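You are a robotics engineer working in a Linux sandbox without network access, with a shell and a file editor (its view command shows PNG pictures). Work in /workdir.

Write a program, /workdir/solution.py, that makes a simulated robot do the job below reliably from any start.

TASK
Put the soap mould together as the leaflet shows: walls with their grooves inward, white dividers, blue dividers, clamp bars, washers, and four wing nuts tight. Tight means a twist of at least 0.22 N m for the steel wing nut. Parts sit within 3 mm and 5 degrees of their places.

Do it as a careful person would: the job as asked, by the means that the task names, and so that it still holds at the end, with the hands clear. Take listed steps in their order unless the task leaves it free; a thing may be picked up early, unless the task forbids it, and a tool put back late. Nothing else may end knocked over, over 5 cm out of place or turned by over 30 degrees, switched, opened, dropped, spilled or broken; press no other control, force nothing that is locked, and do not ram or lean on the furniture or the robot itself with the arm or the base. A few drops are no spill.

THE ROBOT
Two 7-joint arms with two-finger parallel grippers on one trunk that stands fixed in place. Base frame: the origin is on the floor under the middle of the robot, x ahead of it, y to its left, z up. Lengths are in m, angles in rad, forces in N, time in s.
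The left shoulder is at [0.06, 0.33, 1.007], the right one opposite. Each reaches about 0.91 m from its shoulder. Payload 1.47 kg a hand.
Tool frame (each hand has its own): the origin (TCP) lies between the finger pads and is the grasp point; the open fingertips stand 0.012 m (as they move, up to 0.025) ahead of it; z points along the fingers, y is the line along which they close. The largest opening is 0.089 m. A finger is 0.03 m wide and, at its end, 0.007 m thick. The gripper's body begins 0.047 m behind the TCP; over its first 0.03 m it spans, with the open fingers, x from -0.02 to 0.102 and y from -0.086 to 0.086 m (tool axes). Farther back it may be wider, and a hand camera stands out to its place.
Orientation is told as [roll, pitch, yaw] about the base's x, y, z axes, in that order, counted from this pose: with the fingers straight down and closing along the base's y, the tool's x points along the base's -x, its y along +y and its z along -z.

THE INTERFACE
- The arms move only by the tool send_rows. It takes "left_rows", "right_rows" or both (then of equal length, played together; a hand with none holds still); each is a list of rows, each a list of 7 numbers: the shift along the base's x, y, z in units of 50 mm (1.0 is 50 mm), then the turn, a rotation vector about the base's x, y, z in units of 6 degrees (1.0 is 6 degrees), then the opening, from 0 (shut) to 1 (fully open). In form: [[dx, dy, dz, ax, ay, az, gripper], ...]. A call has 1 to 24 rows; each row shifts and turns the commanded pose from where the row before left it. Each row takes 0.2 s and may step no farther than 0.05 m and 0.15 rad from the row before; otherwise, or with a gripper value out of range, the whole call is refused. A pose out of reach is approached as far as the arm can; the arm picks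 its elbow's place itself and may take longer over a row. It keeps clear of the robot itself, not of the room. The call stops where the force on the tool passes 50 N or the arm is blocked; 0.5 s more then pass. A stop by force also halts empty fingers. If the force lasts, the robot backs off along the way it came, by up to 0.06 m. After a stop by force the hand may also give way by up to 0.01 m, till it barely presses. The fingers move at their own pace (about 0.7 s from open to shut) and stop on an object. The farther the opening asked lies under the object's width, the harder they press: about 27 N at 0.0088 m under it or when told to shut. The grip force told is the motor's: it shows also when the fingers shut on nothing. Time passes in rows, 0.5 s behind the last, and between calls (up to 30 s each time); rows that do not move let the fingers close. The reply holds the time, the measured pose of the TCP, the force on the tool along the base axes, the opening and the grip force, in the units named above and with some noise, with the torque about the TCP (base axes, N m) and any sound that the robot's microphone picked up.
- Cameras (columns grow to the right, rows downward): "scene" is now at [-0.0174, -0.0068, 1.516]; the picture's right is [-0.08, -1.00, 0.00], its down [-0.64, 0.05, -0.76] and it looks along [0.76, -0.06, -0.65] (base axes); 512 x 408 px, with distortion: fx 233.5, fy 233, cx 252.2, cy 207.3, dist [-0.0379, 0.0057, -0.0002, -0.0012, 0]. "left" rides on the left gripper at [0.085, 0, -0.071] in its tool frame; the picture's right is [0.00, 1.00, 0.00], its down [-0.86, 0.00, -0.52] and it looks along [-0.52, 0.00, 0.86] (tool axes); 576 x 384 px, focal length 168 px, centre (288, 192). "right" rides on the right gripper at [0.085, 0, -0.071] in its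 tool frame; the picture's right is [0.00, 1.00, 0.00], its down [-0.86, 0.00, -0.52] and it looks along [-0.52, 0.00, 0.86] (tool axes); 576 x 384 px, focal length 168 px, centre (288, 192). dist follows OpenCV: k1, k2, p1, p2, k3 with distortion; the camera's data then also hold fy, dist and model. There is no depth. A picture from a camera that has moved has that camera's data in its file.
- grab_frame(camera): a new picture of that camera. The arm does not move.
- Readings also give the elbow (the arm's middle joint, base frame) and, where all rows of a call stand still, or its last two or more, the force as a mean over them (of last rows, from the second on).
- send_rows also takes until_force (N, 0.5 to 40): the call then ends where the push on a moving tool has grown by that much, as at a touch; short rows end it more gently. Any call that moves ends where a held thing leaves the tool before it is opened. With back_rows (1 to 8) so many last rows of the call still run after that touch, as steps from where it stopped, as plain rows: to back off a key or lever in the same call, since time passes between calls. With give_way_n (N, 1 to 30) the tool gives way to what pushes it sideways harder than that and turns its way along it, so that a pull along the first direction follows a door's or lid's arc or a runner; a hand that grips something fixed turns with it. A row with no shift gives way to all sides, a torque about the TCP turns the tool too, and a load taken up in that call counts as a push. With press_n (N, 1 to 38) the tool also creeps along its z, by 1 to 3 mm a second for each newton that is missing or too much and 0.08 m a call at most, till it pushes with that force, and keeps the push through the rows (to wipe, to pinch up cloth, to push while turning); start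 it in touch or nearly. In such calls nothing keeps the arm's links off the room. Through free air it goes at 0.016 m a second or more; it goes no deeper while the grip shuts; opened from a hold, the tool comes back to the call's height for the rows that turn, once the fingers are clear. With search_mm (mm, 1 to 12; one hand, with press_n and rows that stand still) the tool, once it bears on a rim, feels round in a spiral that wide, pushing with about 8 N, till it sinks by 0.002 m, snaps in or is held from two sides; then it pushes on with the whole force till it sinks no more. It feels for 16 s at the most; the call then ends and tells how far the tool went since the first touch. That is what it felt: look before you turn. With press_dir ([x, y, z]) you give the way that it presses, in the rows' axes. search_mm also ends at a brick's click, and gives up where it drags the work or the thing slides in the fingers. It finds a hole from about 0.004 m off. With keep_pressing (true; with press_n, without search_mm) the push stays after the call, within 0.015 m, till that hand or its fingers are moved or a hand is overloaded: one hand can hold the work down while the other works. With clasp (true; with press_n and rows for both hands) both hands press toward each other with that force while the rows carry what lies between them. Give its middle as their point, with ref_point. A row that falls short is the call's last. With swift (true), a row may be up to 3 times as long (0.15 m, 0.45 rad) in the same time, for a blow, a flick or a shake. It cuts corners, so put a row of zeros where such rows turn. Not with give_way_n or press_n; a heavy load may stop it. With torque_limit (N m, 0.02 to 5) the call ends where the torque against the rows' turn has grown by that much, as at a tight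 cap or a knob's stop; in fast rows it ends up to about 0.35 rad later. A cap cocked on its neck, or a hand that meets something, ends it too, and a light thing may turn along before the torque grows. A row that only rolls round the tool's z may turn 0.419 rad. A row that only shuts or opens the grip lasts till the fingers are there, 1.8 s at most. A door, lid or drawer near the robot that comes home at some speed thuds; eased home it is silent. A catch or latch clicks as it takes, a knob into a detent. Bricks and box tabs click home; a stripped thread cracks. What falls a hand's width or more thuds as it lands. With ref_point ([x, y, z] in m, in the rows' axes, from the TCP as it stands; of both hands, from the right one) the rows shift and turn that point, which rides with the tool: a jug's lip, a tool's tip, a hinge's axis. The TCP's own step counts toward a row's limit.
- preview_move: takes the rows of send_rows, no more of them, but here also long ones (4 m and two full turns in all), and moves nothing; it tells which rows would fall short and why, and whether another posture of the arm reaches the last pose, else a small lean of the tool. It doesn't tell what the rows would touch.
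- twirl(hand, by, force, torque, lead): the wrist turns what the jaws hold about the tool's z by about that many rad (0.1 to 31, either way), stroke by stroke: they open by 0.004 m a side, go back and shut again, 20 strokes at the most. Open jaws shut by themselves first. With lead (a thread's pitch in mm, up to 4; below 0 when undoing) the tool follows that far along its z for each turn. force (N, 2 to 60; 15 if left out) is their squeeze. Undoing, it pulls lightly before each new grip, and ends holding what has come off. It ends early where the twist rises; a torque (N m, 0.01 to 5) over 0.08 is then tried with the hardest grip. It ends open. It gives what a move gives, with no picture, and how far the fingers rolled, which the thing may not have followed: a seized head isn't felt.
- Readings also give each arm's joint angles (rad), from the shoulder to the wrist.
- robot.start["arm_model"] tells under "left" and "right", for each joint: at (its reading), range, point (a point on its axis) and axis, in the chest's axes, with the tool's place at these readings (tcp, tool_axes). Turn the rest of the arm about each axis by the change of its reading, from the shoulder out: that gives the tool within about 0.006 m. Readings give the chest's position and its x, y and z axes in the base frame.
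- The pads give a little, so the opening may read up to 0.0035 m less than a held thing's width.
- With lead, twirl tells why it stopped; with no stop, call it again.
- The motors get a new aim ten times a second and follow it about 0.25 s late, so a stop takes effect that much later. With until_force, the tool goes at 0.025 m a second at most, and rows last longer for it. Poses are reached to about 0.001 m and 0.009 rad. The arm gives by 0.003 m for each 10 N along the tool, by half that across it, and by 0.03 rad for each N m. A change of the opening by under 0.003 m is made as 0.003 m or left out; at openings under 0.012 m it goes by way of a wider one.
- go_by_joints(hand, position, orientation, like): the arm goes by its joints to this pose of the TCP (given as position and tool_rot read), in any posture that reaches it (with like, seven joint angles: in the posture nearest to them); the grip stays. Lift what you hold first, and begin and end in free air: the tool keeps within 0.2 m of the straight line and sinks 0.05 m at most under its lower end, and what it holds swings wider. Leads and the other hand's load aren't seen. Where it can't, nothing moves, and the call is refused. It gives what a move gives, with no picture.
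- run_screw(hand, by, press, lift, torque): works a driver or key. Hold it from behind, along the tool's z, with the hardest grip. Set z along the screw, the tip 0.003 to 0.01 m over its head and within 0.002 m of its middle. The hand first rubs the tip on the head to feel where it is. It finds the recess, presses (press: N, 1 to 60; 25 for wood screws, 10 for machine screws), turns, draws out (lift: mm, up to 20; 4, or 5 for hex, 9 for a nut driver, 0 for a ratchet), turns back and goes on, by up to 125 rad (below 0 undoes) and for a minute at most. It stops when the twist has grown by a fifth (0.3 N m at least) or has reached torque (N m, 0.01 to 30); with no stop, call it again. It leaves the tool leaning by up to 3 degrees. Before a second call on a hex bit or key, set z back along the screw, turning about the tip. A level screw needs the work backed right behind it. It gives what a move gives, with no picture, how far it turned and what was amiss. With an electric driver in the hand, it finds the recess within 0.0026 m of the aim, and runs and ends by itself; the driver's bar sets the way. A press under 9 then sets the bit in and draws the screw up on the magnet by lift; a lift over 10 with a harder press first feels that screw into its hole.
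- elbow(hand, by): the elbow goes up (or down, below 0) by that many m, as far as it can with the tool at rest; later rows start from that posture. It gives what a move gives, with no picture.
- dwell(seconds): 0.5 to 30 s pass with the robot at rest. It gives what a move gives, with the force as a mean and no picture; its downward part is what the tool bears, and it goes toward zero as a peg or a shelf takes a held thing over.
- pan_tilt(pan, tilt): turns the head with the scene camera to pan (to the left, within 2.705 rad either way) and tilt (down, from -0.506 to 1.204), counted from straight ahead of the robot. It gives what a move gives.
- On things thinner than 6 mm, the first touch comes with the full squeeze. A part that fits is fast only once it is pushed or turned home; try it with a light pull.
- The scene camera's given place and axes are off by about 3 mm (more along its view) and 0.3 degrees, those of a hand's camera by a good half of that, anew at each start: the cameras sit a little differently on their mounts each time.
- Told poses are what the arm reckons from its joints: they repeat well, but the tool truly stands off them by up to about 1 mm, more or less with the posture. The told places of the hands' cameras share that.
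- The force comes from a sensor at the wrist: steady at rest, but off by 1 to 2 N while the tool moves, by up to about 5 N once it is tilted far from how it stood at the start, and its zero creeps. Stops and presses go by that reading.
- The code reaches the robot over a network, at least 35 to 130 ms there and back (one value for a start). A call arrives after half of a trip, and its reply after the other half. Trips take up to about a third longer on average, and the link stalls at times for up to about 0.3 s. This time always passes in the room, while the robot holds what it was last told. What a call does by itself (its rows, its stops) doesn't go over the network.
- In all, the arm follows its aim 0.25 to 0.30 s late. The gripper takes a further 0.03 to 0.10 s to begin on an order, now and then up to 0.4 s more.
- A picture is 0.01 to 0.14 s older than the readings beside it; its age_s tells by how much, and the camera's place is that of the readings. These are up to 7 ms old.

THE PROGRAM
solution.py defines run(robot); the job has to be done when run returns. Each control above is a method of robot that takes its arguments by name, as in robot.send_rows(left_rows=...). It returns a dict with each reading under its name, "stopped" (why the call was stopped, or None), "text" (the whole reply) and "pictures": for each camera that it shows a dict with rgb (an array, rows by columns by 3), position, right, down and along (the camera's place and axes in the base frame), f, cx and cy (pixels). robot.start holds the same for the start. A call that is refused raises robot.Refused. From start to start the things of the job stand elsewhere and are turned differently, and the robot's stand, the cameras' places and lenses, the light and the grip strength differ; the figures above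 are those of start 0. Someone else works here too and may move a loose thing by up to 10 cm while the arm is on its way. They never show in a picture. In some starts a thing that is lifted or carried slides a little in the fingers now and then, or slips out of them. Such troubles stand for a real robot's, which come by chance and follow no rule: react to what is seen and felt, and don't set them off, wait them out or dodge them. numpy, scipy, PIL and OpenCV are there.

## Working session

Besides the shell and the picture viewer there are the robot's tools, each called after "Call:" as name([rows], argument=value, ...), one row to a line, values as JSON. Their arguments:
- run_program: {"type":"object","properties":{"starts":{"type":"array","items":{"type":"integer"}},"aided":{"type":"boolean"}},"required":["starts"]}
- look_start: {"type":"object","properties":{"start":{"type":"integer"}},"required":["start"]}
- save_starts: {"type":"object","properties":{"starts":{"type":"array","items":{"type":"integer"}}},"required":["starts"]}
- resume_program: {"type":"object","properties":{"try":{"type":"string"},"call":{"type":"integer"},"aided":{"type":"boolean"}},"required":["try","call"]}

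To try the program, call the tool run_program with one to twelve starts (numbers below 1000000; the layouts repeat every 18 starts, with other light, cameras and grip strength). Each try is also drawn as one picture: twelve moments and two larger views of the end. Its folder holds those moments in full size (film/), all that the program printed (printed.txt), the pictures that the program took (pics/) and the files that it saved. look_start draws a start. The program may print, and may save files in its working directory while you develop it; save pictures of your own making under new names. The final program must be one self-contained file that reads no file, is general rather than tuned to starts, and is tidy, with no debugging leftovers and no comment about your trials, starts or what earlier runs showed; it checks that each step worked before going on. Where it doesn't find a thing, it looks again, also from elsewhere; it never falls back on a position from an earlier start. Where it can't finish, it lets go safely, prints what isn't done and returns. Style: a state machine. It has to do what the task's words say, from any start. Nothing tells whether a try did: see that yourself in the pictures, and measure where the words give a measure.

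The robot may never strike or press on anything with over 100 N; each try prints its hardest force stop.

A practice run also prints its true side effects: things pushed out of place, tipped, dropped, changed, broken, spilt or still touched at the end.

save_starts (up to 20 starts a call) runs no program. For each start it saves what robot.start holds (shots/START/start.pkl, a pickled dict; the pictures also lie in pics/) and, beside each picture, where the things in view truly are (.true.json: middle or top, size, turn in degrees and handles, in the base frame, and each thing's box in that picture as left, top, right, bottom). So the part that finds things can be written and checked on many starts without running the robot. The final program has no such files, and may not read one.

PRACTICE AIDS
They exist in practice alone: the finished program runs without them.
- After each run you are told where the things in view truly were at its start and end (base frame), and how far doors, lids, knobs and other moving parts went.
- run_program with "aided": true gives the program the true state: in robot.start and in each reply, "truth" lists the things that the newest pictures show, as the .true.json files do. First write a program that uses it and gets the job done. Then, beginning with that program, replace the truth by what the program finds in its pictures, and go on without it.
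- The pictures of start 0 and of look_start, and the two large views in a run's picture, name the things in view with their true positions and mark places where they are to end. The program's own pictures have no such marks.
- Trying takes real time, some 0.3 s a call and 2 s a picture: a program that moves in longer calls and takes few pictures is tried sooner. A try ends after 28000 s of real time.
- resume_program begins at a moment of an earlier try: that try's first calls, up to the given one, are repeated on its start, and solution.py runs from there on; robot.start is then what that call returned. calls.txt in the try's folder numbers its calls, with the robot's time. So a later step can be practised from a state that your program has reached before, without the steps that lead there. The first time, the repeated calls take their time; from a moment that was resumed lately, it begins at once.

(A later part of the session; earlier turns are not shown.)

```bash
cd /workdir && cat src/40_view.py src/50_find.py
```

```text
# --------------------------------------------------------------------------- pictures

# One finger's outline in the hand camera, (pixels from the middle column, row), for four openings.
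FINGER_OUTLINES = {
    0.000: [(0, 209), (10, 209), (23, 229), (37, 268), (78, 306), (142, 323), (160, 384), (0, 384), (0, 290), (0, 235)],
    0.040: [(33, 209), (44, 209), (57, 229), (84, 268), (130, 304), (188, 330), (228, 384), (38, 384), (34, 290), (28, 235)],
    0.062: [(48, 213), (61, 213), (73, 230), (102, 268), (150, 302), (195, 333), (252, 384), (75, 384), (55, 296), (44, 240)],
    0.089: [(75, 221), (87, 221), (97, 232), (124, 268), (170, 300), (218, 335), (262, 384), (110, 384), (88, 312), (66, 251)]}
HAND_OUTLINE = [(0, 316), (115, 316), (170, 340), (225, 384), (0, 384)]


def hand_mask(opening, shape, margin=5):
    outlines = np.array(list(FINGER_OUTLINES.values()), float)
    finger = np.apply_along_axis(lambda values: np.interp(opening, list(FINGER_OUTLINES), values), 0, outlines)
    mask = np.zeros(shape, np.uint8)
    for corners, side in itertools.product((finger, np.array(HAND_OUTLINE)), (1, -1)):
        cv2.fillPoly(mask, [np.int32(corners * (side, 1) + (shape[1] / 2, 0))], 1)
    return cv2.dilate(mask, np.ones((2 * margin + 1,) * 2, np.uint8)) > 0


class View:
    """A picture of a hand camera, with the camera's place."""

    def __init__(self, picture, opening, side, correction):
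        self.side = side
        self.image = cv2.GaussianBlur(np.asarray(picture["rgb"], np.float32), (0, 0), 0.5)
        axes = np.array([picture["right"], picture["down"], picture["along"]]).T
        self.told = frame(picture["position"], Rotation.from_matrix(axes).as_matrix())
        self.pose = self.told @ correction
        self.focal, self.centre = picture["f"], np.array([picture["cx"], picture["cy"]]) - 0.5
        self.clear = np.float32(~hand_mask(opening, self.image.shape[:2]))
        self.clear[:2], self.clear[-2:], self.clear[:, :2], self.clear[:, -2:] = 0, 0, 0, 0

    def project(self, points):
        local = apply(inverse(self.pose), points)
        return local[..., :2] / np.maximum(local[..., 2:], 1e-4) * self.focal + self.centre

    def sample(self, pixels, image=None):
        """The image's values at a table of pixels."""
        pixels = np.clip(pixels, -9, 9999).astype(np.float32)
        return cv2.remap(self.image if image is None else image, pixels[..., 0], pixels[..., 1], cv2.INTER_LINEAR)

    def sees(self, points, solids):
        """Which points lie neither behind the hand nor behind one of the (shape, pose) solids."""
        seen = self.sample(self.project(points)[None], self.clear)[0] > 0.99
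        for shape, pose in solids:
            into = inverse(pose)
            ends = apply(into, points)
            rays = apply(into, self.pose[:3, 3]) - ends
            rays /= np.linalg.norm(rays, axis=1, keepdims=True)
            rays[np.abs(rays) < 1e-9] = 1e-9
            for middle, size in shape.boxes:
                reach = size / 2 + (1.0 * MM, 1.0 * MM, 0.0)
                near, far = (middle - reach - ends) / rays, (middle + reach - ends) / rays
                enter, leave = np.minimum(near, far).max(axis=1), np.maximum(near, far).min(axis=1)
                seen &= (leave < enter) | (leave < 2 * MM)
        return seen


# --------------------------------------------------------------------------- fitting a shape to edges

PROFILE_STEP = 0.25
GOOD_FIT = 0.5
RESTING = np.array([4 * MM, 4 * MM, 0, 0, 0, 3 * DEG])      # how far a pose may be off, in the part's own axes


def nudge(change):
    return frame(change[:3], turn(change[3:]))


class Rim:
    """A shape's visible rim points in one view, and the edge strength across the rim at each."""

    def __init__(self, view, shape, pose, solids, reach):
        if shape is WASHER:     # so dark that only its silhouette shows: the top's far half and the foot's near half
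            facing = np.sum(shape.outward * (apply(inverse(pose), view.pose[:3, 3]) - shape.points), axis=1) > 0
            shown = facing == (shape.points[:, 2] == 0)
        else:
            shown, solids = True, [*solids, (shape, pose)]
        self.index = np.flatnonzero(shown & view.sees(apply(pose, shape.points), solids))
        points, outward = shape.points[self.index], shape.outward[self.index]
        self.offsets = np.arange(-reach, reach + 0.01, PROFILE_STEP)
        self.strength, self.slope, self.hue = np.zeros((0, len(self.offsets))), np.zeros((0, 6)), np.zeros(0)
        if not len(points):
            return

        def moved(by):
            return (view.project(apply(pose, points + 1e-5 * by)) - self.pixels) / 1e-5

        self.pixels = view.project(apply(pose, points))
        normal = moved(np.cross(UP, outward))[:, ::-1] * (1, -1)
        normal *= np.sign(np.sum(normal * moved(outward), axis=1, keepdims=True)) / np.linalg.norm(normal, axis=1, keepdims=True)
        gradient = np.stack([np.sum(normal * moved(axis), axis=1) for axis in np.eye(3)], axis=1)
        self.normal, self.slope = normal, np.hstack([gradient, np.cross(points, gradient)])

        def colours(offsets):
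            return view.sample(self.pixels[:, None] + offsets[None, :, None] * normal[:, None])

        own = view.sample(view.project(apply(pose, points - 2 * MM * outward))[None])[0]
        self.hue = np.zeros(len(own))
        for tone in np.unique(shape.tones[self.index]):
            group = shape.tones[self.index] == tone
            self.hue[group] = likeness(own[group], shape.colours[tone])
            own[group] = 0 if shape is WASHER else np.median(own[group], axis=0)
        inner = np.linalg.norm(colours(self.offsets - 1.5) - own[:, None], axis=2)
        outer = np.linalg.norm(colours(self.offsets + 1.5) - own[:, None], axis=2)
        self.contrast = np.linalg.norm(colours(self.offsets + 0.6) - colours(self.offsets - 0.6), axis=2)
        leaves_face = np.clip(0.5 + (outer - inner) / (outer + inner + 10), 0, 1)
        self.strength = leaves_face * self.contrast / (self.contrast + 15)

    def edges(self, spread):
        """Each point's offset to its likeliest edge, in pixels, and how sure that edge is."""
        if not len(self.strength):
            return np.zeros(0), np.zeros(0)
        before, here, after = self.contrast[:, :-2], self.contrast[:, 1:-1], self.contrast[:, 2:]
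        merit = ((here >= before) & (here > after)) * self.strength[:, 1:-1]
        best = np.argmax(merit * np.exp(-0.5 * (self.offsets[1:-1] / spread) ** 2), axis=1)
        pick = (np.arange(len(best)), best)
        bend = np.minimum(before[pick] + after[pick] - 2 * here[pick], -1e-6)
        fraction = np.clip(0.5 * (before[pick] - after[pick]) / bend, -0.5, 0.5)
        return self.offsets[best + 1] + fraction * PROFILE_STEP, merit[pick]


def best_shift(rims, slack):
    """Search the level shifts and turns within the slack for the one that meets most edges."""
    slope, strength = np.vstack([rim.slope for rim in rims]), np.vstack([rim.strength for rim in rims])
    steps = np.linspace(-1, 1, 11)
    trials = np.array([(x, y, 0, 0, 0, yaw) for x in steps for y in steps for yaw in steps])
    scores = -0.01 * np.sum(trials ** 2, axis=1)
    strength = np.pad(ndimage.gaussian_filter1d(strength, 2, axis=1), ((0, 0), (1, 1)))
    for direction in (slope[:, 0] ** 2 > slope[:, 1] ** 2, slope[:, 0] ** 2 <= slope[:, 1] ** 2):
        columns = np.rint((trials * slack) @ slope[direction].T / PROFILE_STEP).astype(int) + strength.shape[1] // 2
        found = strength[np.flatnonzero(direction), np.clip(columns, 0, strength.shape[1] - 1)]
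        scores += found.sum(axis=1) / (direction.sum() + 0.1 * len(slope) + 1)
    return trials[np.argmax(scores)] * slack


class Fit:
    """A shape's pose as its rims show it. quality: the share of the visible rim that lies on edges."""

    def __init__(self, views, shape, pose, solids=(), slack=RESTING, search=True):
        def look(reach):
            return [Rim(view, shape, pose, solids, reach) for view in views]

        guess, free = pose, slack > 0
        if search:
            pose = pose @ nudge(best_shift(look(10), slack))
        for spread in (2.0, 1.2, 0.8, 0.6, 0.6):
            self.rims = look(4)
            offsets, sureness = np.hstack([rim.edges(spread) for rim in self.rims])
            slope = np.vstack([rim.slope for rim in self.rims])[:, free]
            weights = sureness / (1 + (offsets / spread) ** 2) ** 2
            drift = np.r_[apply(inverse(guess), pose[:3, 3]), guess[:3, :3].T @ rotation_between(guess, pose)]
            information = slope.T @ (weights[:, None] * slope) + np.diag(slack[free] ** -2)
            change = np.zeros(6)
            change[free] = np.linalg.solve(information, slope.T @ (weights * offsets) - drift[free] / slack[free] ** 2)
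            pose = pose @ nudge(change)
        on_edge = (np.abs(offsets) < 0.9) & (sureness > 0.25) & (np.hstack([rim.hue for rim in self.rims]) > 0.3)
        index = np.hstack([rim.index for rim in self.rims])
        endwise = np.abs(shape.outward[index, 0]) > 0.7
        self.pose, self.count = pose, len(offsets)
        groups = [index >= 0] if shape.small else [endwise, ~endwise]
        self.shares = [on_edge[group].sum() / (group.sum() + 1) for group in groups]
        self.cover = len(np.unique(index)) / min(len(shape.points), 300)
        self.merit = np.mean(self.shares) * min(1.0, 0.5 + self.cover)
        self.good = self.merit > GOOD_FIT
        self.doubt = np.zeros(6)
        self.doubt[free] = np.sqrt(np.diag(np.linalg.inv(information)))


# --------------------------------------------------------------------------- finding parts

def likeness(pixels, colour):
    """How well pixels agree with a colour's name, from 0 to 1."""
    red, green, blue = np.moveaxis(pixels + 4, -1, 0)
    most, least = np.maximum(np.maximum(red, green), blue), np.minimum(np.minimum(red, green), blue)

    def ramp(value, none, full):
        return np.clip((value - none) / (full - none), 0, 1)

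    if colour == "wood":
        return ramp(red / green, 1.0, 1.06) * ramp(red / blue, 1.25, 1.45) * ramp(most, 25, 45)
    if colour == "green":
        return ramp(green / red, 1.02, 1.10) * ramp(green / blue, 0.95, 1.05)
    if colour == "blue":
        return ramp(blue / red, 1.15, 1.4) * ramp(blue / green, 0.95, 1.1)
    if colour == "black":
        return ramp(green, 130, 95)
    dim, bright = (110, 160) if colour == "white" else (30, 60)
    return ramp(most, dim, bright) * ramp(most / least, 1.45, 1.3) * ramp(green / red, 1.2, 1.1)


def level_grid(low, high, z, cell):
    xs, ys = np.arange(low[0], high[0], cell), np.arange(low[1], high[1], cell)
    return np.stack([*np.meshgrid(xs, ys), np.full((len(ys), len(xs)), z)], axis=-1)


def level_maps(views, grid, colours):
    """The views laid over one level: the edges (as doubled angles) and the likeness to each colour."""
    edges, likenesses, total = 0.0, 0.0, 0.0
    for view in views:
        pixels = view.project(grid)
        image = view.sample(pixels)
        weight = cv2.erode(view.sample(pixels, view.clear), np.ones((3, 3))) / np.sum((grid - view.pose[:3, 3]) ** 2, axis=-1)
        tensor = np.sum((cv2.Sobel(image, -1, 1, 0) + 1j * cv2.Sobel(image, -1, 0, 1)) ** 2, axis=-1)
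        edges = edges + weight * tensor / (np.abs(tensor) + 90 ** 2)
        likenesses = likenesses + weight * np.array([likeness(image, colour) for colour in colours])
        total = total + weight
    return edges / (total + 1), likenesses / (total + 1)


def stamp_mean(image, offsets, weights):
    """At each cell, the weighted mean of the image at the given offsets from it."""
    cells = np.rint(offsets[:, :2]).astype(int)
    half = np.abs(cells).max(axis=0)
    kernel = np.zeros(2 * half[::-1] + 1, np.float32)
    np.add.at(kernel, (cells[:, 1] + half[1], cells[:, 0] + half[0]), weights / len(cells))
    return cv2.filter2D(np.float32(image), -1, kernel, borderType=cv2.BORDER_CONSTANT)


def candidates(views, shape, z, low, high, count):
    """The likeliest poses of a shape that stands at height z with its middle between two corners."""
    reach = np.hypot(*shape.size[:2]) / 2
    cell = (2.5 if shape.size[0] * shape.size[1] > 0.005 else 1.5) * MM
    grid = level_grid(np.subtract(low, reach), np.add(high, reach), z + np.median(shape.points[:, 2]), cell)
    edges, likenesses = level_maps(views, grid, shape.colours)
    edges = ndimage.gaussian_filter(edges, 0.7)
    best, best_yaw = np.zeros(grid.shape[:2]), np.zeros(grid.shape[:2])
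    for yaw in np.arange(0, np.pi, 2.3 * cell / reach if reach > 0.03 else np.pi / 3):
        points, outward = shape.points @ turn(UP * yaw).T, shape.outward @ turn(UP * yaw).T
        doubled = (outward[:, 0] + 1j * outward[:, 1]) ** 2
        score = stamp_mean(edges.real, points / cell, doubled.real) + stamp_mean(edges.imag, points / cell, doubled.imag)
        for tone, image in enumerate(likenesses):
            inside = (points - 2 * MM * outward)[shape.tones == tone]
            score *= stamp_mean(image, inside / cell, np.ones(len(inside)))
        best_yaw[score > best] = yaw
        best = np.maximum(best, score)
    best *= np.all((grid[..., :2] >= low) & (grid[..., :2] <= high), axis=-1)
    peaks = np.argwhere((best == ndimage.maximum_filter(best, 9)) & (best > 0.04))
    peaks = sorted(map(tuple, peaks), key=lambda peak: -best[peak])[:count]
    return [flat(*grid[peak][:2], z, best_yaw[peak]) for peak in peaks]


def along_wings(views, pose):
    """A nut's pose, turned so that its x lies along the bright crests of the wings."""
    yaws = np.arange(-90, 90, 4) * DEG
    crests = np.array([apply(pose @ flat(0, 0, 0, yaw), WING_CRESTS) for yaw in yaws])
    shine = 0.0
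    for view in views:
        pixels = view.project(crests)
        colours = view.sample(pixels)
        shine = shine + (likeness(colours, "steel") * colours.min(axis=-1) * view.sample(pixels, view.clear)).sum(axis=1)
    return pose @ flat(0, 0, 0, yaws[np.argmax(ndimage.gaussian_filter1d(shine, 1.5, mode="wrap"))])


def corners(shape, pose, margin=0.0):
    return apply(pose, [(x, y, 0) for x, y in rectangle(*(shape.size[:2] + 2 * margin))])[:, :2]


def gap(first, second):
    """The distance between two convex outlines across the side that parts them best; below 0 if they overlap."""
    sides = np.vstack([np.roll(outline, -1, axis=0) - outline for outline in (first, second)])
    normals = sides[:, ::-1] * (1, -1) / np.linalg.norm(sides, axis=1, keepdims=True)
    one, other = first @ normals.T, second @ normals.T
    return np.max(np.maximum(one.min(axis=0) - other.max(axis=0), other.min(axis=0) - one.max(axis=0)))


def find(views, shape, guesses, count, solids):
    """The best fits, up to count, of parts of this shape that stand free of the known solids."""
    fits = []
    for pose in guesses:
        ways = [along_wings(views, pose) if shape is NUT else pose]
        if shape in (LONG_WALL, SHORT_WALL):
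            ways.append(pose @ flat(0, 0, 0, np.pi))
        fits += [Fit(views, shape, way, solids) for way in ways]
    found = []
    for fit in sorted(fits, key=lambda fit: -fit.merit):
        taken = [(shape, other.pose) for other in found] + [
            (other, pose) for other, pose in solids if pose[2, 3] + other.size[2] > fit.pose[2, 3] + 2 * MM]
        if fit.good and all(gap(corners(shape, fit.pose, -1.5 * MM), corners(*solid, -1.5 * MM)) > 0 for solid in taken):
            found.append(fit)
    return found[:count]


def green_map(views, low, high, cell):
    """Where the bare table shows in at least one view."""
    grid = level_grid(low, high, TABLE, cell)
    green = [likeness(view.sample(pixels), "green") * view.sample(pixels, view.clear)
             for view in views for pixels in [view.project(grid)]]
    return grid, np.max(green, axis=0) > 0.5


def calibrate(views, base):
    """The error in a camera's told place, from views of the base with the hand turned every way."""
    slack = np.array([0.01, 0.01, 1e-6, 1e-6, 1e-6, 0.05, 0.003, 0.003, 0.003, 0.004, 0.004, 0.004])
    error = np.zeros(6)
    for spread in (5, 4, 3, 2, 1.2, 0.8, 0.6, 0.6):
        information, pull, hits = np.diag(slack ** -2), np.r_[np.zeros(6), -error / slack[6:] ** 2], []
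        for view in views:
            view.pose = view.told @ nudge(error)
            rim = Rim(view, BASE, base, [], max(4, 2 * spread))
            offsets, sureness = rim.edges(spread)
            seen_from = inverse(base) @ view.pose
            axes, place = seen_from[:3, :3], seen_from[:3, 3]
            transfer = np.block([[axes, np.cross(place, axes.T).T], [np.zeros((3, 3)), axes]])
            slope, weights = np.hstack([rim.slope, -rim.slope @ transfer]), sureness / (1 + (offsets / spread) ** 2) ** 2
            information += slope.T @ (weights[:, None] * slope)
            pull += slope.T @ (weights * offsets)
            hits += list((np.abs(offsets) < 0.7) & (sureness > 0.25))
        change = np.linalg.solve(information, pull)
        base, error = base @ nudge(change[:6]), error + change[6:]
    return nudge(error), np.mean(hits)
```

```bash
cd /workdir && cat src/60_plan.py
```

```text
# --------------------------------------------------------------------------- the leaflet

WALL_TOP = BASE_HEIGHT + LONG_WALL.size[2]
BAR_TOP = WALL_TOP + BAR.size[2]
WASHER_TOP = BAR_TOP + WASHER.size[2]
ANY_YAW = range(0, 360, 30)


class Part:
    def __init__(self, shape, pose):
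        self.shape, self.pose = shape, pose


class Place:
    """Where a part belongs on the base. entry: the height from which it has to be guided in."""

    def __init__(self, name, shape, x, y, z, yaws, entry):
        self.name, self.shape, self.entry = name, shape, entry
        self.poses = [flat(x * MM, y * MM, z, yaw * DEG) for yaw in yaws]
        self.seat = None            # the pose on the base of the part that sits here
        self.hand = self.hold = None    # for a nut: the hand that turns it and that hand's last pose on the base
        self.turned, self.tightenings = 0.0, 0

    @property
    def done(self):
        """A nut is tightened once more when all four are on."""
        return self.seat is not None and (self.shape is not NUT or self.tightenings > 1)


def leaflet():
    """The places in the leaflet's order. The base's x points to the right and its y away from the robot."""
    corners = ["far right", "far left", "near right", "near left"]
    return [
        Place("far long wall", LONG_WALL, 0, 80.3, BASE_HEIGHT, [180], STUD_HEIGHT),
        Place("near long wall", LONG_WALL, 0, -80.3, BASE_HEIGHT, [0], STUD_HEIGHT),
        Place("right short wall", SHORT_WALL, 100, 0, BASE_HEIGHT, [90], WALL_TOP),
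        Place("left short wall", SHORT_WALL, -100, 0, BASE_HEIGHT, [-90], WALL_TOP),
        *[Place(f"{name} white divider", WHITE_DIVIDER, 0, y, BASE_HEIGHT, [0, 180], WALL_TOP)
          for name, y in (("far", 24), ("near", -24))],
        *[Place(f"{name} blue divider", BLUE_DIVIDER, x, 0, BASE_HEIGHT, [90, -90], BASE_HEIGHT + WHITE_DIVIDER.size[2])
          for name, x in (("middle", 0), ("left", -48), ("right", 48))],
        *[Place(f"{name} clamp bar", BAR, x, 0, WALL_TOP, [90, -90], STUD_HEIGHT) for name, x in (("left", -118), ("right", 118))],
        *[Place(f"{name} washer", WASHER, x, y, BAR_TOP, ANY_YAW, STUD_HEIGHT) for name, (x, y) in zip(corners, STUDS)],
        *[Place(f"{name} wing nut", NUT, x, y, WASHER_TOP, ANY_YAW, STUD_HEIGHT) for name, (x, y) in zip(corners, STUDS)]]


# --------------------------------------------------------------------------- planning grasps

# The thickness between the pads, and how far at most the fingertips reach down from the part's top.
HOLDS = {shape: np.array(hold) * MM for shape, hold in (
    (LONG_WALL, (20, 33)), (SHORT_WALL, (12, 33)), (WHITE_DIVIDER, (4, 31)), (BLUE_DIVIDER, (4, 31)),
    (BAR, (32, 11.5)), (WASHER, (22, 7.3)), (NUT, (16, 20)))}
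FINGER_ROOM = 13 * MM           # how much wider than the part the jaws open
LIFT = 0.062                    # straight up out of a rack or off a peg
FREE_AIR = TABLE + 0.125        # nothing on the work area reaches this high


def hand_points(opening):
    """Points on the fingers and on the underside of the gripper, in the tool frame."""
    fingers = [(x, side * (opening / 2 / MM + y), z) for x in np.linspace(-15, 15, 5) for side in (1, -1)
               for z, thick in ((25, 7), (18, 13), (5, 13), (-8, 14), (-18, 17), (-30, 22), (-40, 35), (-47, 48)) for y in (0, thick)]
    body = [(x, y, -47) for x in np.linspace(-20, 102, 16) for y in np.linspace(-48, 48, 13)]
    return np.array(fingers + body) * MM


def clearance(points, solids):
    """The least distance from the points to the solids."""
    least = np.inf
    for shape, pose in solids:
        outside = np.abs(apply(inverse(pose), points)[:, None] - shape.boxes[:, 0]) - shape.boxes[:, 1] / 2
        least = min(least, np.linalg.norm(np.maximum(outside, 0), axis=-1).min())
    return least


def grip_pose(shape, offset, yaw, lean, shallower=0.0):
    """The tool's pose in a part's frame."""
    tip = (offset, 0, shape.size[2] - HOLDS[shape][1] + shallower + 15 * MM * abs(np.sin(lean)))
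    return tool(tip, yaw, lean) @ frame((0, 0, -FINGERTIP))


def grips(shape):
    """The ways to hold a shape, as (awkwardness, pose of the tool in the part's frame)."""
    offsets = [0] if shape.small else [0, 6, -6, 15, -15, 25, -25, 35, -35, 48, -48]
    leans = [0] if shape is NUT else [0, 8, 16] if shape in (WASHER, BAR) else [0, 5, 10, 15, 20, 25, 30]
    shallows = [0, 11] if HOLDS[shape][1] > 0.03 else [0]
    return [((4 if shape.small else 1) * lean + 0.6 * abs(offset) + shallower,
             grip_pose(shape, offset * MM, yaw * DEG, lean * DEG, shallower * MM))
            for offset, lean, shallower, yaw in itertools.product(offsets, leans, shallows, ANY_YAW if shape is WASHER else (0, 180))]


def strain(hand, pose, lift):
    """What it costs a hand to stand at this pose and rise from it; infinite if it can't."""
    spare = min(hand.spare_reach(pose), hand.spare_reach(raised(pose, lift)))
    off_middle = abs(hand.wrist_angle(pose) - np.pi)
    if spare < SPARE_REACH or off_middle > 155 * DEG:
        return np.inf
    return max(0.0, 0.025 - spare) / MM * 0.5 + 2 * off_middle


class Plan:
    def __init__(self, cost, hand, grip, target):
        self.cost, self.hand, self.grip, self.target = cost, hand, grip, target
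        self.opening = None


def plan_move(hands, ways, part, targets, solids, lift=LIFT):
    """The easiest way to take a part and set it down at one of the target poses, or None."""
    options = []
    for hand, (cost, grip) in itertools.product(hands, ways):
        cost += strain(hand, part.pose @ grip, LIFT)
        if cost < np.inf:
            options += [Plan(cost + strain(hand, target @ grip, lift), hand, grip, target) for target in targets]
    openings = {opening: hand_points(opening) for opening in HOLDS[part.shape][0] + np.array([1, 0.55]) * FINGER_ROOM}
    for plan in sorted((plan for plan in options if plan.cost < np.inf), key=lambda plan: plan.cost)[:700]:
        for plan.opening, points in openings.items():
            if all(clearance(apply(pose @ plan.grip, points), solids) > 1.4 * MM for pose in (part.pose, plan.target)):
                return plan
    return None


# --------------------------------------------------------------------------- planning the base's way

WORK = (0.523, -0.01)           # here the base stands firmly on the table, and both arms reach all its studs upright
TABLE_AREA = (0.44, -0.70), (0.93, 0.62)


def glide(stations, step):
    """Level poses from station to station, no corner of the base moving farther than a step."""
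    poses = []
    for start, end in zip(stations, stations[1:]):
        shift, spin = end[:3, 3] - start[:3, 3], wrap(heading(end) - heading(start))
        count = int(np.ceil((np.linalg.norm(shift) + 0.18 * abs(spin)) / step))
        poses += [flat(*(start[:3, 3] + shift * part), heading(start) + spin * part) for part in np.arange(1, count + 1) / count]
    return poses


def room_beside(stations, outlines):
    """For each outline, the least gap that the base leaves to it on this way, beyond what it has at the start."""
    way = [corners(BASE, pose) for pose in glide(stations, 0.02)]
    start = corners(BASE, stations[0])
    return np.array([min(gap(place, outline) for place in way) + max(0.0, 8 * MM - gap(start, outline)) for outline in outlines])


def plan_way(start, goals, fixed, movable):
    """Stations for the base that pass the fixed outlines well, and which of the movable ones are in the way."""
    best = None
    for goal in goals:
        between = [[flat(start[0, 3] + (goal[0, 3] - start[0, 3]) * part, y, TABLE, heading(goal))]
                   for part in (0.15, 0.45, 0.75) for y in (-0.04, -0.02, 0.0, 0.02)]
        for stations in ([start, *middle, goal] for middle in [[]] + between):
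            room = room_beside(stations, fixed + movable)
            blocking = room[len(fixed):] < 8 * MM
            least = min([0.02, *room[:len(fixed)], *room[len(fixed):][~blocking]])
            merit = least - 0.008 * blocking.sum() - 0.4 * abs(goal[1, 3] - WORK[1]) - 0.001 * len(stations) - (least < 3 * MM)
            if best is None or merit > best[0]:
                best = merit, stations, blocking, least
    return best[1:]


def parking_poses(views, shape, keep_off):
    """Poses on the bare table with room for a part and the fingers around it, the roomiest first."""
    cell = 5 * MM
    grid, bare = green_map(views, (0.42, -0.75), (0.90, 0.68), cell)
    for outline in keep_off:
        bare &= cv2.fillConvexPoly(np.ones(bare.shape, np.uint8), np.int32((outline - grid[0, 0, :2]) / cell), 0) > 0
    room = ndimage.distance_transform_edt(np.pad(bare, 1))[1:-1, 1:-1] * cell
    spots = []
    for yaw in np.arange(0, 180, 15) * DEG:
        spine = np.linspace(-0.5, 0.5, 15)[:, None] * shape.size[0] * np.array([np.sin(yaw), np.cos(yaw)]) / cell
        least = np.min([ndimage.shift(room, -offset, order=0) for offset in spine], axis=0) - shape.size[1] / 2
        spots += [(least[row, column], flat(*grid[row, column], yaw))
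                  for row, column in np.argwhere(least > 0.015) if row % 4 == 0 and column % 4 == 0]
    return spots
```

```bash
cd /workdir && sed -n 1,330p src/70_job.py
```

```text
# --------------------------------------------------------------------------- the job

CAMERA = (0.085, 0.0, -0.071)
HAND_HEIGHT = FREE_AIR + 0.035
SURVEY = [(0.54, 0.44), (0.77, 0.41), (0.75, 0.23), (0.54, 0.24)]
STANDS_ON = {LONG_WALL: [TABLE], BAR: [TABLE], SHORT_WALL: [TABLE], BOARD: [TABLE],
             WHITE_DIVIDER: [BOARD_TOP, TABLE], BLUE_DIVIDER: [BOARD_TOP, TABLE], WASHER: [BOARD_TOP, TABLE], NUT: [BOARD_TOP, TABLE]}
SAG = 0.02                      # room under a carried part, which may slide down in the fingers
FEEL_AROUND = np.array([(0, 0), (1.7, 0), (-1.7, 0), (0.8, 1.4), (-0.8, -1.4), (-0.8, 1.4), (0.8, -1.4), (3.2, 0), (-3.2, 0)]) * MM
SEATED = np.array([2.5 * MM, 2.5 * MM, 2 * MM, 0, 1 * DEG, 1.5 * DEG])
CLEAR_OF_WINGS = 0.052
TIGHT = 0.38                    # N m, well over the 0.22 asked
PATIENCE = 6                    # setbacks in a row


def overhead(x, y, z=1.02, lean=22 * DEG):
    """The tool pose that has the camera at this point, looking down."""
    return tool((x, y, z), np.pi, lean) @ frame(np.negative(CAMERA))


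class Hand(Arm):
    """An arm with its camera."""

    def __init__(self, link, side):
        super().__init__(link, side)
        self.correction = None

    def look(self):
        picture = self.link.call("grab_frame", camera=self.side)["pictures"][self.side]
        note("pic", self.link.count, self.side, round(self.width, 4))  #DEV
        return View(picture, self.width, self.side, np.eye(4) if self.correction is None else self.correction)

    def look_from(self, pose):
        self.travel(self.within_reach(pose), HAND_HEIGHT)
        return self.look()

    def holds(self, thickness):
        return max(thickness - 3.5 * MM, 2 * MM) < self.width < thickness + 2 * MM

    def rise(self, by=LIFT):
        if self.move(self.within_reach(raised(self.aim, by)), 0.012, spin=0.0):
            raise Trouble(f"the {self.side} hand did not come up")

    def stand_by(self):
        if self.aim[1, 3] * self.outward < 0.43 or self.aim[2, 3] < 0.94:
            self.travel(tool((0.45, 0.46 * self.outward, 0.97), np.pi), HAND_HEIGHT)


class Job:
    """The state machine: each state does one step, checks it and returns the next state."""

    def __init__(self, robot):
        self.link = Link(robot)
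        self.left, self.right = self.hands = Hand(self.link, "left"), Hand(self.link, "right")
        self.places = leaflet()
        self.base = self.home = self.way = None
        self.loose, self.rack, self.views = [], [], []
        self.hand = self.part = self.place = self.plan = self.target = None
        self.held = None            # the pose of the part in the tool's frame, while one is held
        self.setbacks = self.tries = 0

    def run(self):
        state = self.begin
        state = restore(self) or state  #DEV
        while state and self.setbacks <= PATIENCE:
            checkpoint(self, state)  #DEV
            try:
                state = state()
            except Trouble as trouble:
                note("TROUBLE", trouble)  #DEV
                print(f"Setback: {trouble}.")
                self.setbacks += 1
                state = self.recover
        self.finish()

    # ----- what is known

    def on_base(self, base):
        return [(BASE, base)] + [(place.shape, base @ place.seat) for place in self.places if place.seat is not None]

    def solids(self, without=None):
        return [(part.shape, part.pose) for part in self.loose if part is not without] + self.on_base(self.base)

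    def mould(self):
        """The base and the large parts on it as one shape."""
        rims, colours = [], []
        for shape, pose in self.on_base(np.eye(4)):
            if not shape.small:
                rims += list(np.c_[apply(pose, shape.points) / MM, shape.outward @ pose[:2, :3].T, shape.tones + len(colours)])
                colours += shape.colours
        return Shape("mould", BASE.size / MM, rims, colours, (BASE.boxes / MM).tolist())

    def sight_mould(self, views, others=()):
        fit = Fit(views, self.mould(), self.base, self.solids() + list(others))
        note("mould", show(fit.pose), "moved", brief(inverse(self.base) @ fit.pose), about(fit))  #DEV
        if not fit.good:
            raise Trouble("the mould is not where it was")
        self.base = fit.pose

    def sight_part(self, pose, slack=RESTING):
        """See the chosen part where it stands, and note its pose."""
        fit = Fit([self.hand.look()], self.part.shape, pose, self.solids(without=self.part), slack)
        note("  seen", brief(inverse(pose) @ fit.pose), about(fit))  #DEV
        if not fit.good:
            raise Trouble(f"the {self.part.shape.name} is not where it was")
        self.part.pose = frame(fit.pose[:3, 3], pose[:3, :3]) if self.part.shape.small else fit.pose

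    def is_seated(self, views, place, seat):
        """Whether a part sits in this place, at about this seat. If so, its true seat is noted."""
        expected = self.base @ seat
        others = [(shape, pose) for shape, pose in self.solids() if np.linalg.norm(pose[:3, 3] - expected[:3, 3]) > 5 * MM]
        fit = Fit(views, place.shape, expected, others, SEATED * (1 if not place.shape.small else (0.4, 0.4, 1, 0, 0, 0)))
        error = inverse(expected) @ fit.pose
        note("  seated", place.name, brief(error), about(fit)) if place is self.place else None  #DEV
        if fit.good and np.linalg.norm(error[:2, 3]) < 2.8 * MM and abs(error[2, 3]) < 2 * MM:
            place.seat = seat @ flat(error[0, 3], error[1, 3], 0, heading(error))
            return True
        return False

    # ----- both hands

    def use(self, hand):
        """Clear the other hand out of this one's way."""
        (self.right if hand is self.left else self.left).stand_by()
        hand.untwist()
        self.hand = hand
        return hand

    def both(self, left, right):
        stopped = follow({self.left: self.left.arch(left, HAND_HEIGHT), self.right: self.right.arch(right, HAND_HEIGHT)})
        if stopped:
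            raise Trouble(f"the arms stopped on their way: {stopped}")

    # ----- states: getting ready

    def begin(self):
        self.both(tool((0.42, 0.30, 1.03), 0), tool((0.42, -0.30, 1.03), 0))
        return self.survey

    def survey(self):
        """Take pictures all over the table, after a setback from other places, and find the mould."""
        aside = 0.02 * (0, 0, 1, -1)[self.setbacks % 4]
        self.views = []
        for hand in self.hands:
            hand.opening = FULL_OPENING
            hand.stand_by()
            hand.untwist()
        for x, y in SURVEY:
            self.both(overhead(x - abs(aside), y + aside), overhead(x - abs(aside), aside - y))
            self.views += [hand.look() for hand in self.hands]
        for hand in self.hands:
            self.use(hand)
            self.views += [hand.look_from(overhead(x + aside, 0.05 * hand.outward + aside)) for x in (0.71, 0.54)]
        guesses = [pose @ flat(0, 0, 0, np.pi * (np.sin(heading(pose)) > 0))
                   for pose in candidates(self.views, BASE, TABLE, *TABLE_AREA, 6)]
        fits = [Fit(self.views, self.mould(), pose, self.on_base(pose)) for pose in guesses + [self.base] if pose is not None]
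        fit = max(fits, key=lambda fit: fit.merit, default=None)
        note("survey", fit and show(fit.pose) + about(fit))  #DEV
        if not fit or fit.merit < 0.2:
            raise Trouble("the base is not to be seen")
        self.base = fit.pose
        return self.adjust_cameras

    def adjust_cameras(self):
        """Find how each camera truly sits on its hand, by looking at the base with the hand turned every way."""
        for hand in self.hands:
            if hand.correction is None:
                spot = np.array([min(self.base[0, 3] - 0.09, 0.65), self.base[1, 3] + 0.03 * hand.outward, HAND_HEIGHT])
                bearing = np.arctan2(spot[1] - SHOULDER[hand.side][1], spot[0] - SHOULDER[hand.side][0])
                self.use(hand)
                views = [hand.look_from(tool(spot, bearing + angle * DEG)) for angle in (135, 45, 225, 315)]
                correction, agreement = calibrate(views + [view for view in self.views if view.side == hand.side], self.base)
                note("calibrated", hand.side, brief(correction), round(agreement, 2))  #DEV
                if agreement < 0.45:
                    raise Trouble(f"the {hand.side} camera's pictures of the base do not agree")
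                hand.correction = correction
        return self.take_stock

    def take_stock(self):
        """Find the parts that are not yet on the base."""
        known, self.loose = self.loose, []
        self.sight_mould(self.views)
        if self.target is not None and self.place.seat is None:
            self.is_seated(self.views, self.place, self.target)
        self.target = None
        for shape, heights in STANDS_ON.items():
            count = 2 if shape is BOARD else sum(place.shape is shape and place.seat is None for place in self.places)
            if count:
                guesses = [pose for z in heights for pose in candidates(self.views, shape, z, *TABLE_AREA, 3 * count + 4)]
                guesses = [pose for pose in guesses if not shape.small or (pose[2, 3] > TABLE) == self.over_board(pose)]
                fits = find(self.views, shape, guesses + [part.pose for part in known if part.shape is shape], count, self.solids())
                self.loose += [Part(shape, fit.pose) for fit in fits]
                note("found", shape.name, len(fits), "of", count, [show(fit.pose) + about(fit) for fit in fits])  #DEV
        if self.way is None or self.home[0, 3] < self.base[0, 3] + 0.05:
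            self.home = self.base
            self.rack = [corners(part.shape, part.pose, 0.02) for part in self.loose if part.shape in (WHITE_DIVIDER, BLUE_DIVIDER)]
        return self.clear_way if any(not place.done for place in self.places) else self.push_back

    def over_board(self, pose):
        return any(np.all(np.abs(apply(inverse(part.pose), pose[:3, 3])[:2]) < BOARD.size[:2] / 2) for part in self.loose if part.shape is BOARD)

    def fixed_outlines(self):
        return self.rack + [corners(BOARD, part.pose) for part in self.loose if part.shape is BOARD]

    def clear_way(self):
        """Plan the base's way to the front and set aside what lies on it."""
        if -5 * MM < self.base[0, 3] - WORK[0] < 0.012 and abs(self.base[1, 3] - WORK[1]) < 0.035:
            return self.choose
        movable = [part for part in self.loose if part.shape in (LONG_WALL, SHORT_WALL, BAR)]
        goals = [flat(WORK[0], y, TABLE, -np.pi / 2) for y in np.arange(-0.025, 0.0201, 0.005)]
        self.way, blocking, room = plan_way(self.base, goals, self.fixed_outlines(), [corners(part.shape, part.pose) for part in movable])
        note("way", [show(pose) for pose in self.way], blocking, round(room, 4))  #DEV
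        if not blocking.any():
            return self.draw_near
        self.part, self.place = movable[np.argmax(blocking)], None
        hands = sorted(self.hands, key=lambda hand: hand.outward * (1 if self.part.shape is BAR else -1))
        self.plan = self.plan_parking(hands, grips(self.part.shape))
        return self.pick

    def plan_parking(self, hands, ways):
        """A plan to set the chosen part down on the bare table, off the base's way."""
        part = self.part
        keep_off = [corners(BASE, pose, 0.02) for pose in glide([self.base, self.way[-1]] + self.way[::-1], 0.04)]
        keep_off += [corners(shape, pose, 0.01) for shape, pose in self.solids(without=part)] + self.rack
        spots = parking_poses(self.views, part.shape, keep_off)
        for hand in hands:
            def drawback(spot):
                room, pose = spot
                reach = np.linalg.norm(pose[:2, 3] - SHOULDER[hand.side][:2])
                return 0.3 * reach + 3 * max(0.0, reach - 0.64) - 3 * min(room, 0.04)
            for _, pose in sorted(spots, key=drawback)[:12]:
                plan = plan_move([hand], ways, part, [pose, pose @ flat(0, 0, 0, np.pi)], self.solids(without=part))
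                if plan:
                    return plan
        raise Trouble(f"there is no room to set the {part.shape.name} aside")

    def draw_near(self):
        """Draw the base to the front, where both arms reach all its studs."""
        self.slide(self.way[1:])
        return self.clear_way

    def slide(self, stations):
        """Take the mould with both hands, by its clamp bars or else its near studs, and slide it through the stations."""
        def together(poses, step, **stops):
            return follow({hand: hand.path(pose, step, spin=0.0) for hand, pose in zip(self.hands, poses)}, **stops)

        def jaws(opening):
            self.left.opening = self.right.opening = opening
            follow({hand: [hand.aim] for hand in self.hands})

        def sight():
            self.sight_mould([self.use(self.left).look_from(overhead(self.base[0, 3] - 0.03, self.base[1, 3] + 0.05, 1.0))])

        bars = [place.seat[0, 3] for place in self.places if place.shape is BAR and place.seat is not None]
        if len(bars) == 2:
            thickness, holds = HOLDS[BAR][0], [flat(x, 0, WALL_TOP, -np.pi / 2) @ grip_pose(BAR, 0, 0, 16 * DEG) for x in bars]
        else:
            height = 0.076 if self.places[0].seat is None else BAR_TOP + FINGERTIP + 5 * MM
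            thickness, holds = 8 * MM, [tool((x * MM, -0.08, height), -np.pi / 2, 10 * DEG) for x in (-118, 118)]
        self.right.untwist()
        sight()
        self.left.travel(overhead(0.62, 0.25), HAND_HEIGHT)
        self.left.opening = self.right.opening = thickness + FINGER_ROOM
        self.both(*(hand.within_reach(raised(self.base @ hold, 0.05)) for hand, hold in zip(self.hands, holds)))
        self.sight_mould([hand.look() for hand in self.hands])
        if together([self.base @ hold for hold in holds], 0.01, until_force=5):
            raise Trouble("a hand met something on its way to the mould")
        jaws(0.0)
        if not all(hand.holds(thickness) for hand in self.hands):
            raise Trouble("the hands did not get hold of the mould")
        way = glide([self.base] + stations, 5 * MM)
        stopped = follow({hand: [pose @ hold for pose in way] for hand, hold in zip(self.hands, holds)}, until_force=25)
        note("slid", stopped, self.left.force, self.right.force)  #DEV
        left, right = (hand.pose @ inverse(hold) for hand, hold in zip(self.hands, holds))
        reached = flat(*(left[:2, 3] + right[:2, 3]) / 2, TABLE, heading(left) + wrap(heading(right) - heading(left)) / 2)
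        jaws(thickness + FINGER_ROOM)
        together([hand.within_reach(raised(hand.aim, 0.06)) for hand in self.hands], 0.015)
        self.base = frame(reached[:3, 3] + 0.015 * (self.base[:3, 3] - reached[:3, 3]), reached[:3, :3])    # it lags in the jaws
        sight()
        if stopped:
            raise Trouble(f"the mould stuck on its way: {stopped}")

    # ----- states: one part

    def choose(self):
        """Take up the leaflet's next open place, and the part and the grasp that suit it best."""
        open_places = [place for place in self.places if place.seat is None]
        slack = [place for place in self.places if place.seat is not None and not place.done
                 and not (open_places and place.tightenings)]
        if slack:
            self.place = slack[0]
            return self.return_to_nut
        if not open_places:
            return self.push_back
        self.place = open_places[0]
        alike = [place for place in open_places if place.shape is self.place.shape]
        parts = [part for part in self.loose if part.shape is self.place.shape]
        if not parts:
            raise Trouble(f"no {self.place.shape.name} is to be seen")
        plans = [[self.plan_for(part, place) for part in parts] for place in alike[:len(parts)]]
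        _, matches = linear_sum_assignment([[plan.cost if plan else 1e4 for plan in row] for row in plans])
        self.part, self.plan = parts[matches[0]], plans[0][matches[0]]
        if not self.plan:       # no one grasp does it: put the part where the hand on its place's side takes it easily
            hands = sorted(self.hands, key=lambda hand: hand.outward * self.place.poses[0][0, 3])
            self.plan, self.place = self.plan_parking(hands, grips(self.part.shape)), None
            self.setbacks += 1
        return self.pick

    def plan_for(self, part, place):
        lift = place.entry - place.poses[0][2, 3] + (0.012 if part.shape.small else SAG)
        targets = [self.base @ pose for pose in place.poses]
        return plan_move(self.hands, grips(part.shape), part, targets, self.solids(without=part), lift)

    def pick(self):
        """Take the part, with a look at it from above and one from close by."""
        part, hand, grip = self.part, self.use(self.plan.hand), self.plan.grip
        thickness, depth = HOLDS[part.shape]
        note("pick", part.shape.name, show(part.pose), hand.side, "grip", brief(grip), "to", show(self.plan.target), round(self.plan.cost, 1), self.plan.opening)  #DEV
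        hand.opening = thickness + 3 * FINGER_ROOM
        hand.travel(hand.within_reach(raised(part.pose @ grip, depth + 0.05)), HAND_HEIGHT)
        self.sight_part(part.pose)
        hand.opening = self.plan.opening
        hand.trim(raised(part.pose @ grip, depth + 8 * MM), 0.008)
        self.sight_part(part.pose)
        if hand.trim(part.pose @ grip, 0.005, until_force=5):
            raise Trouble(f"the fingers met something at the {part.shape.name}")
        hand.grip(0.0)
        note("  gripped", round(hand.width, 4), brief(inverse(part.pose @ grip) @ hand.pose), hand.force)  #DEV
```

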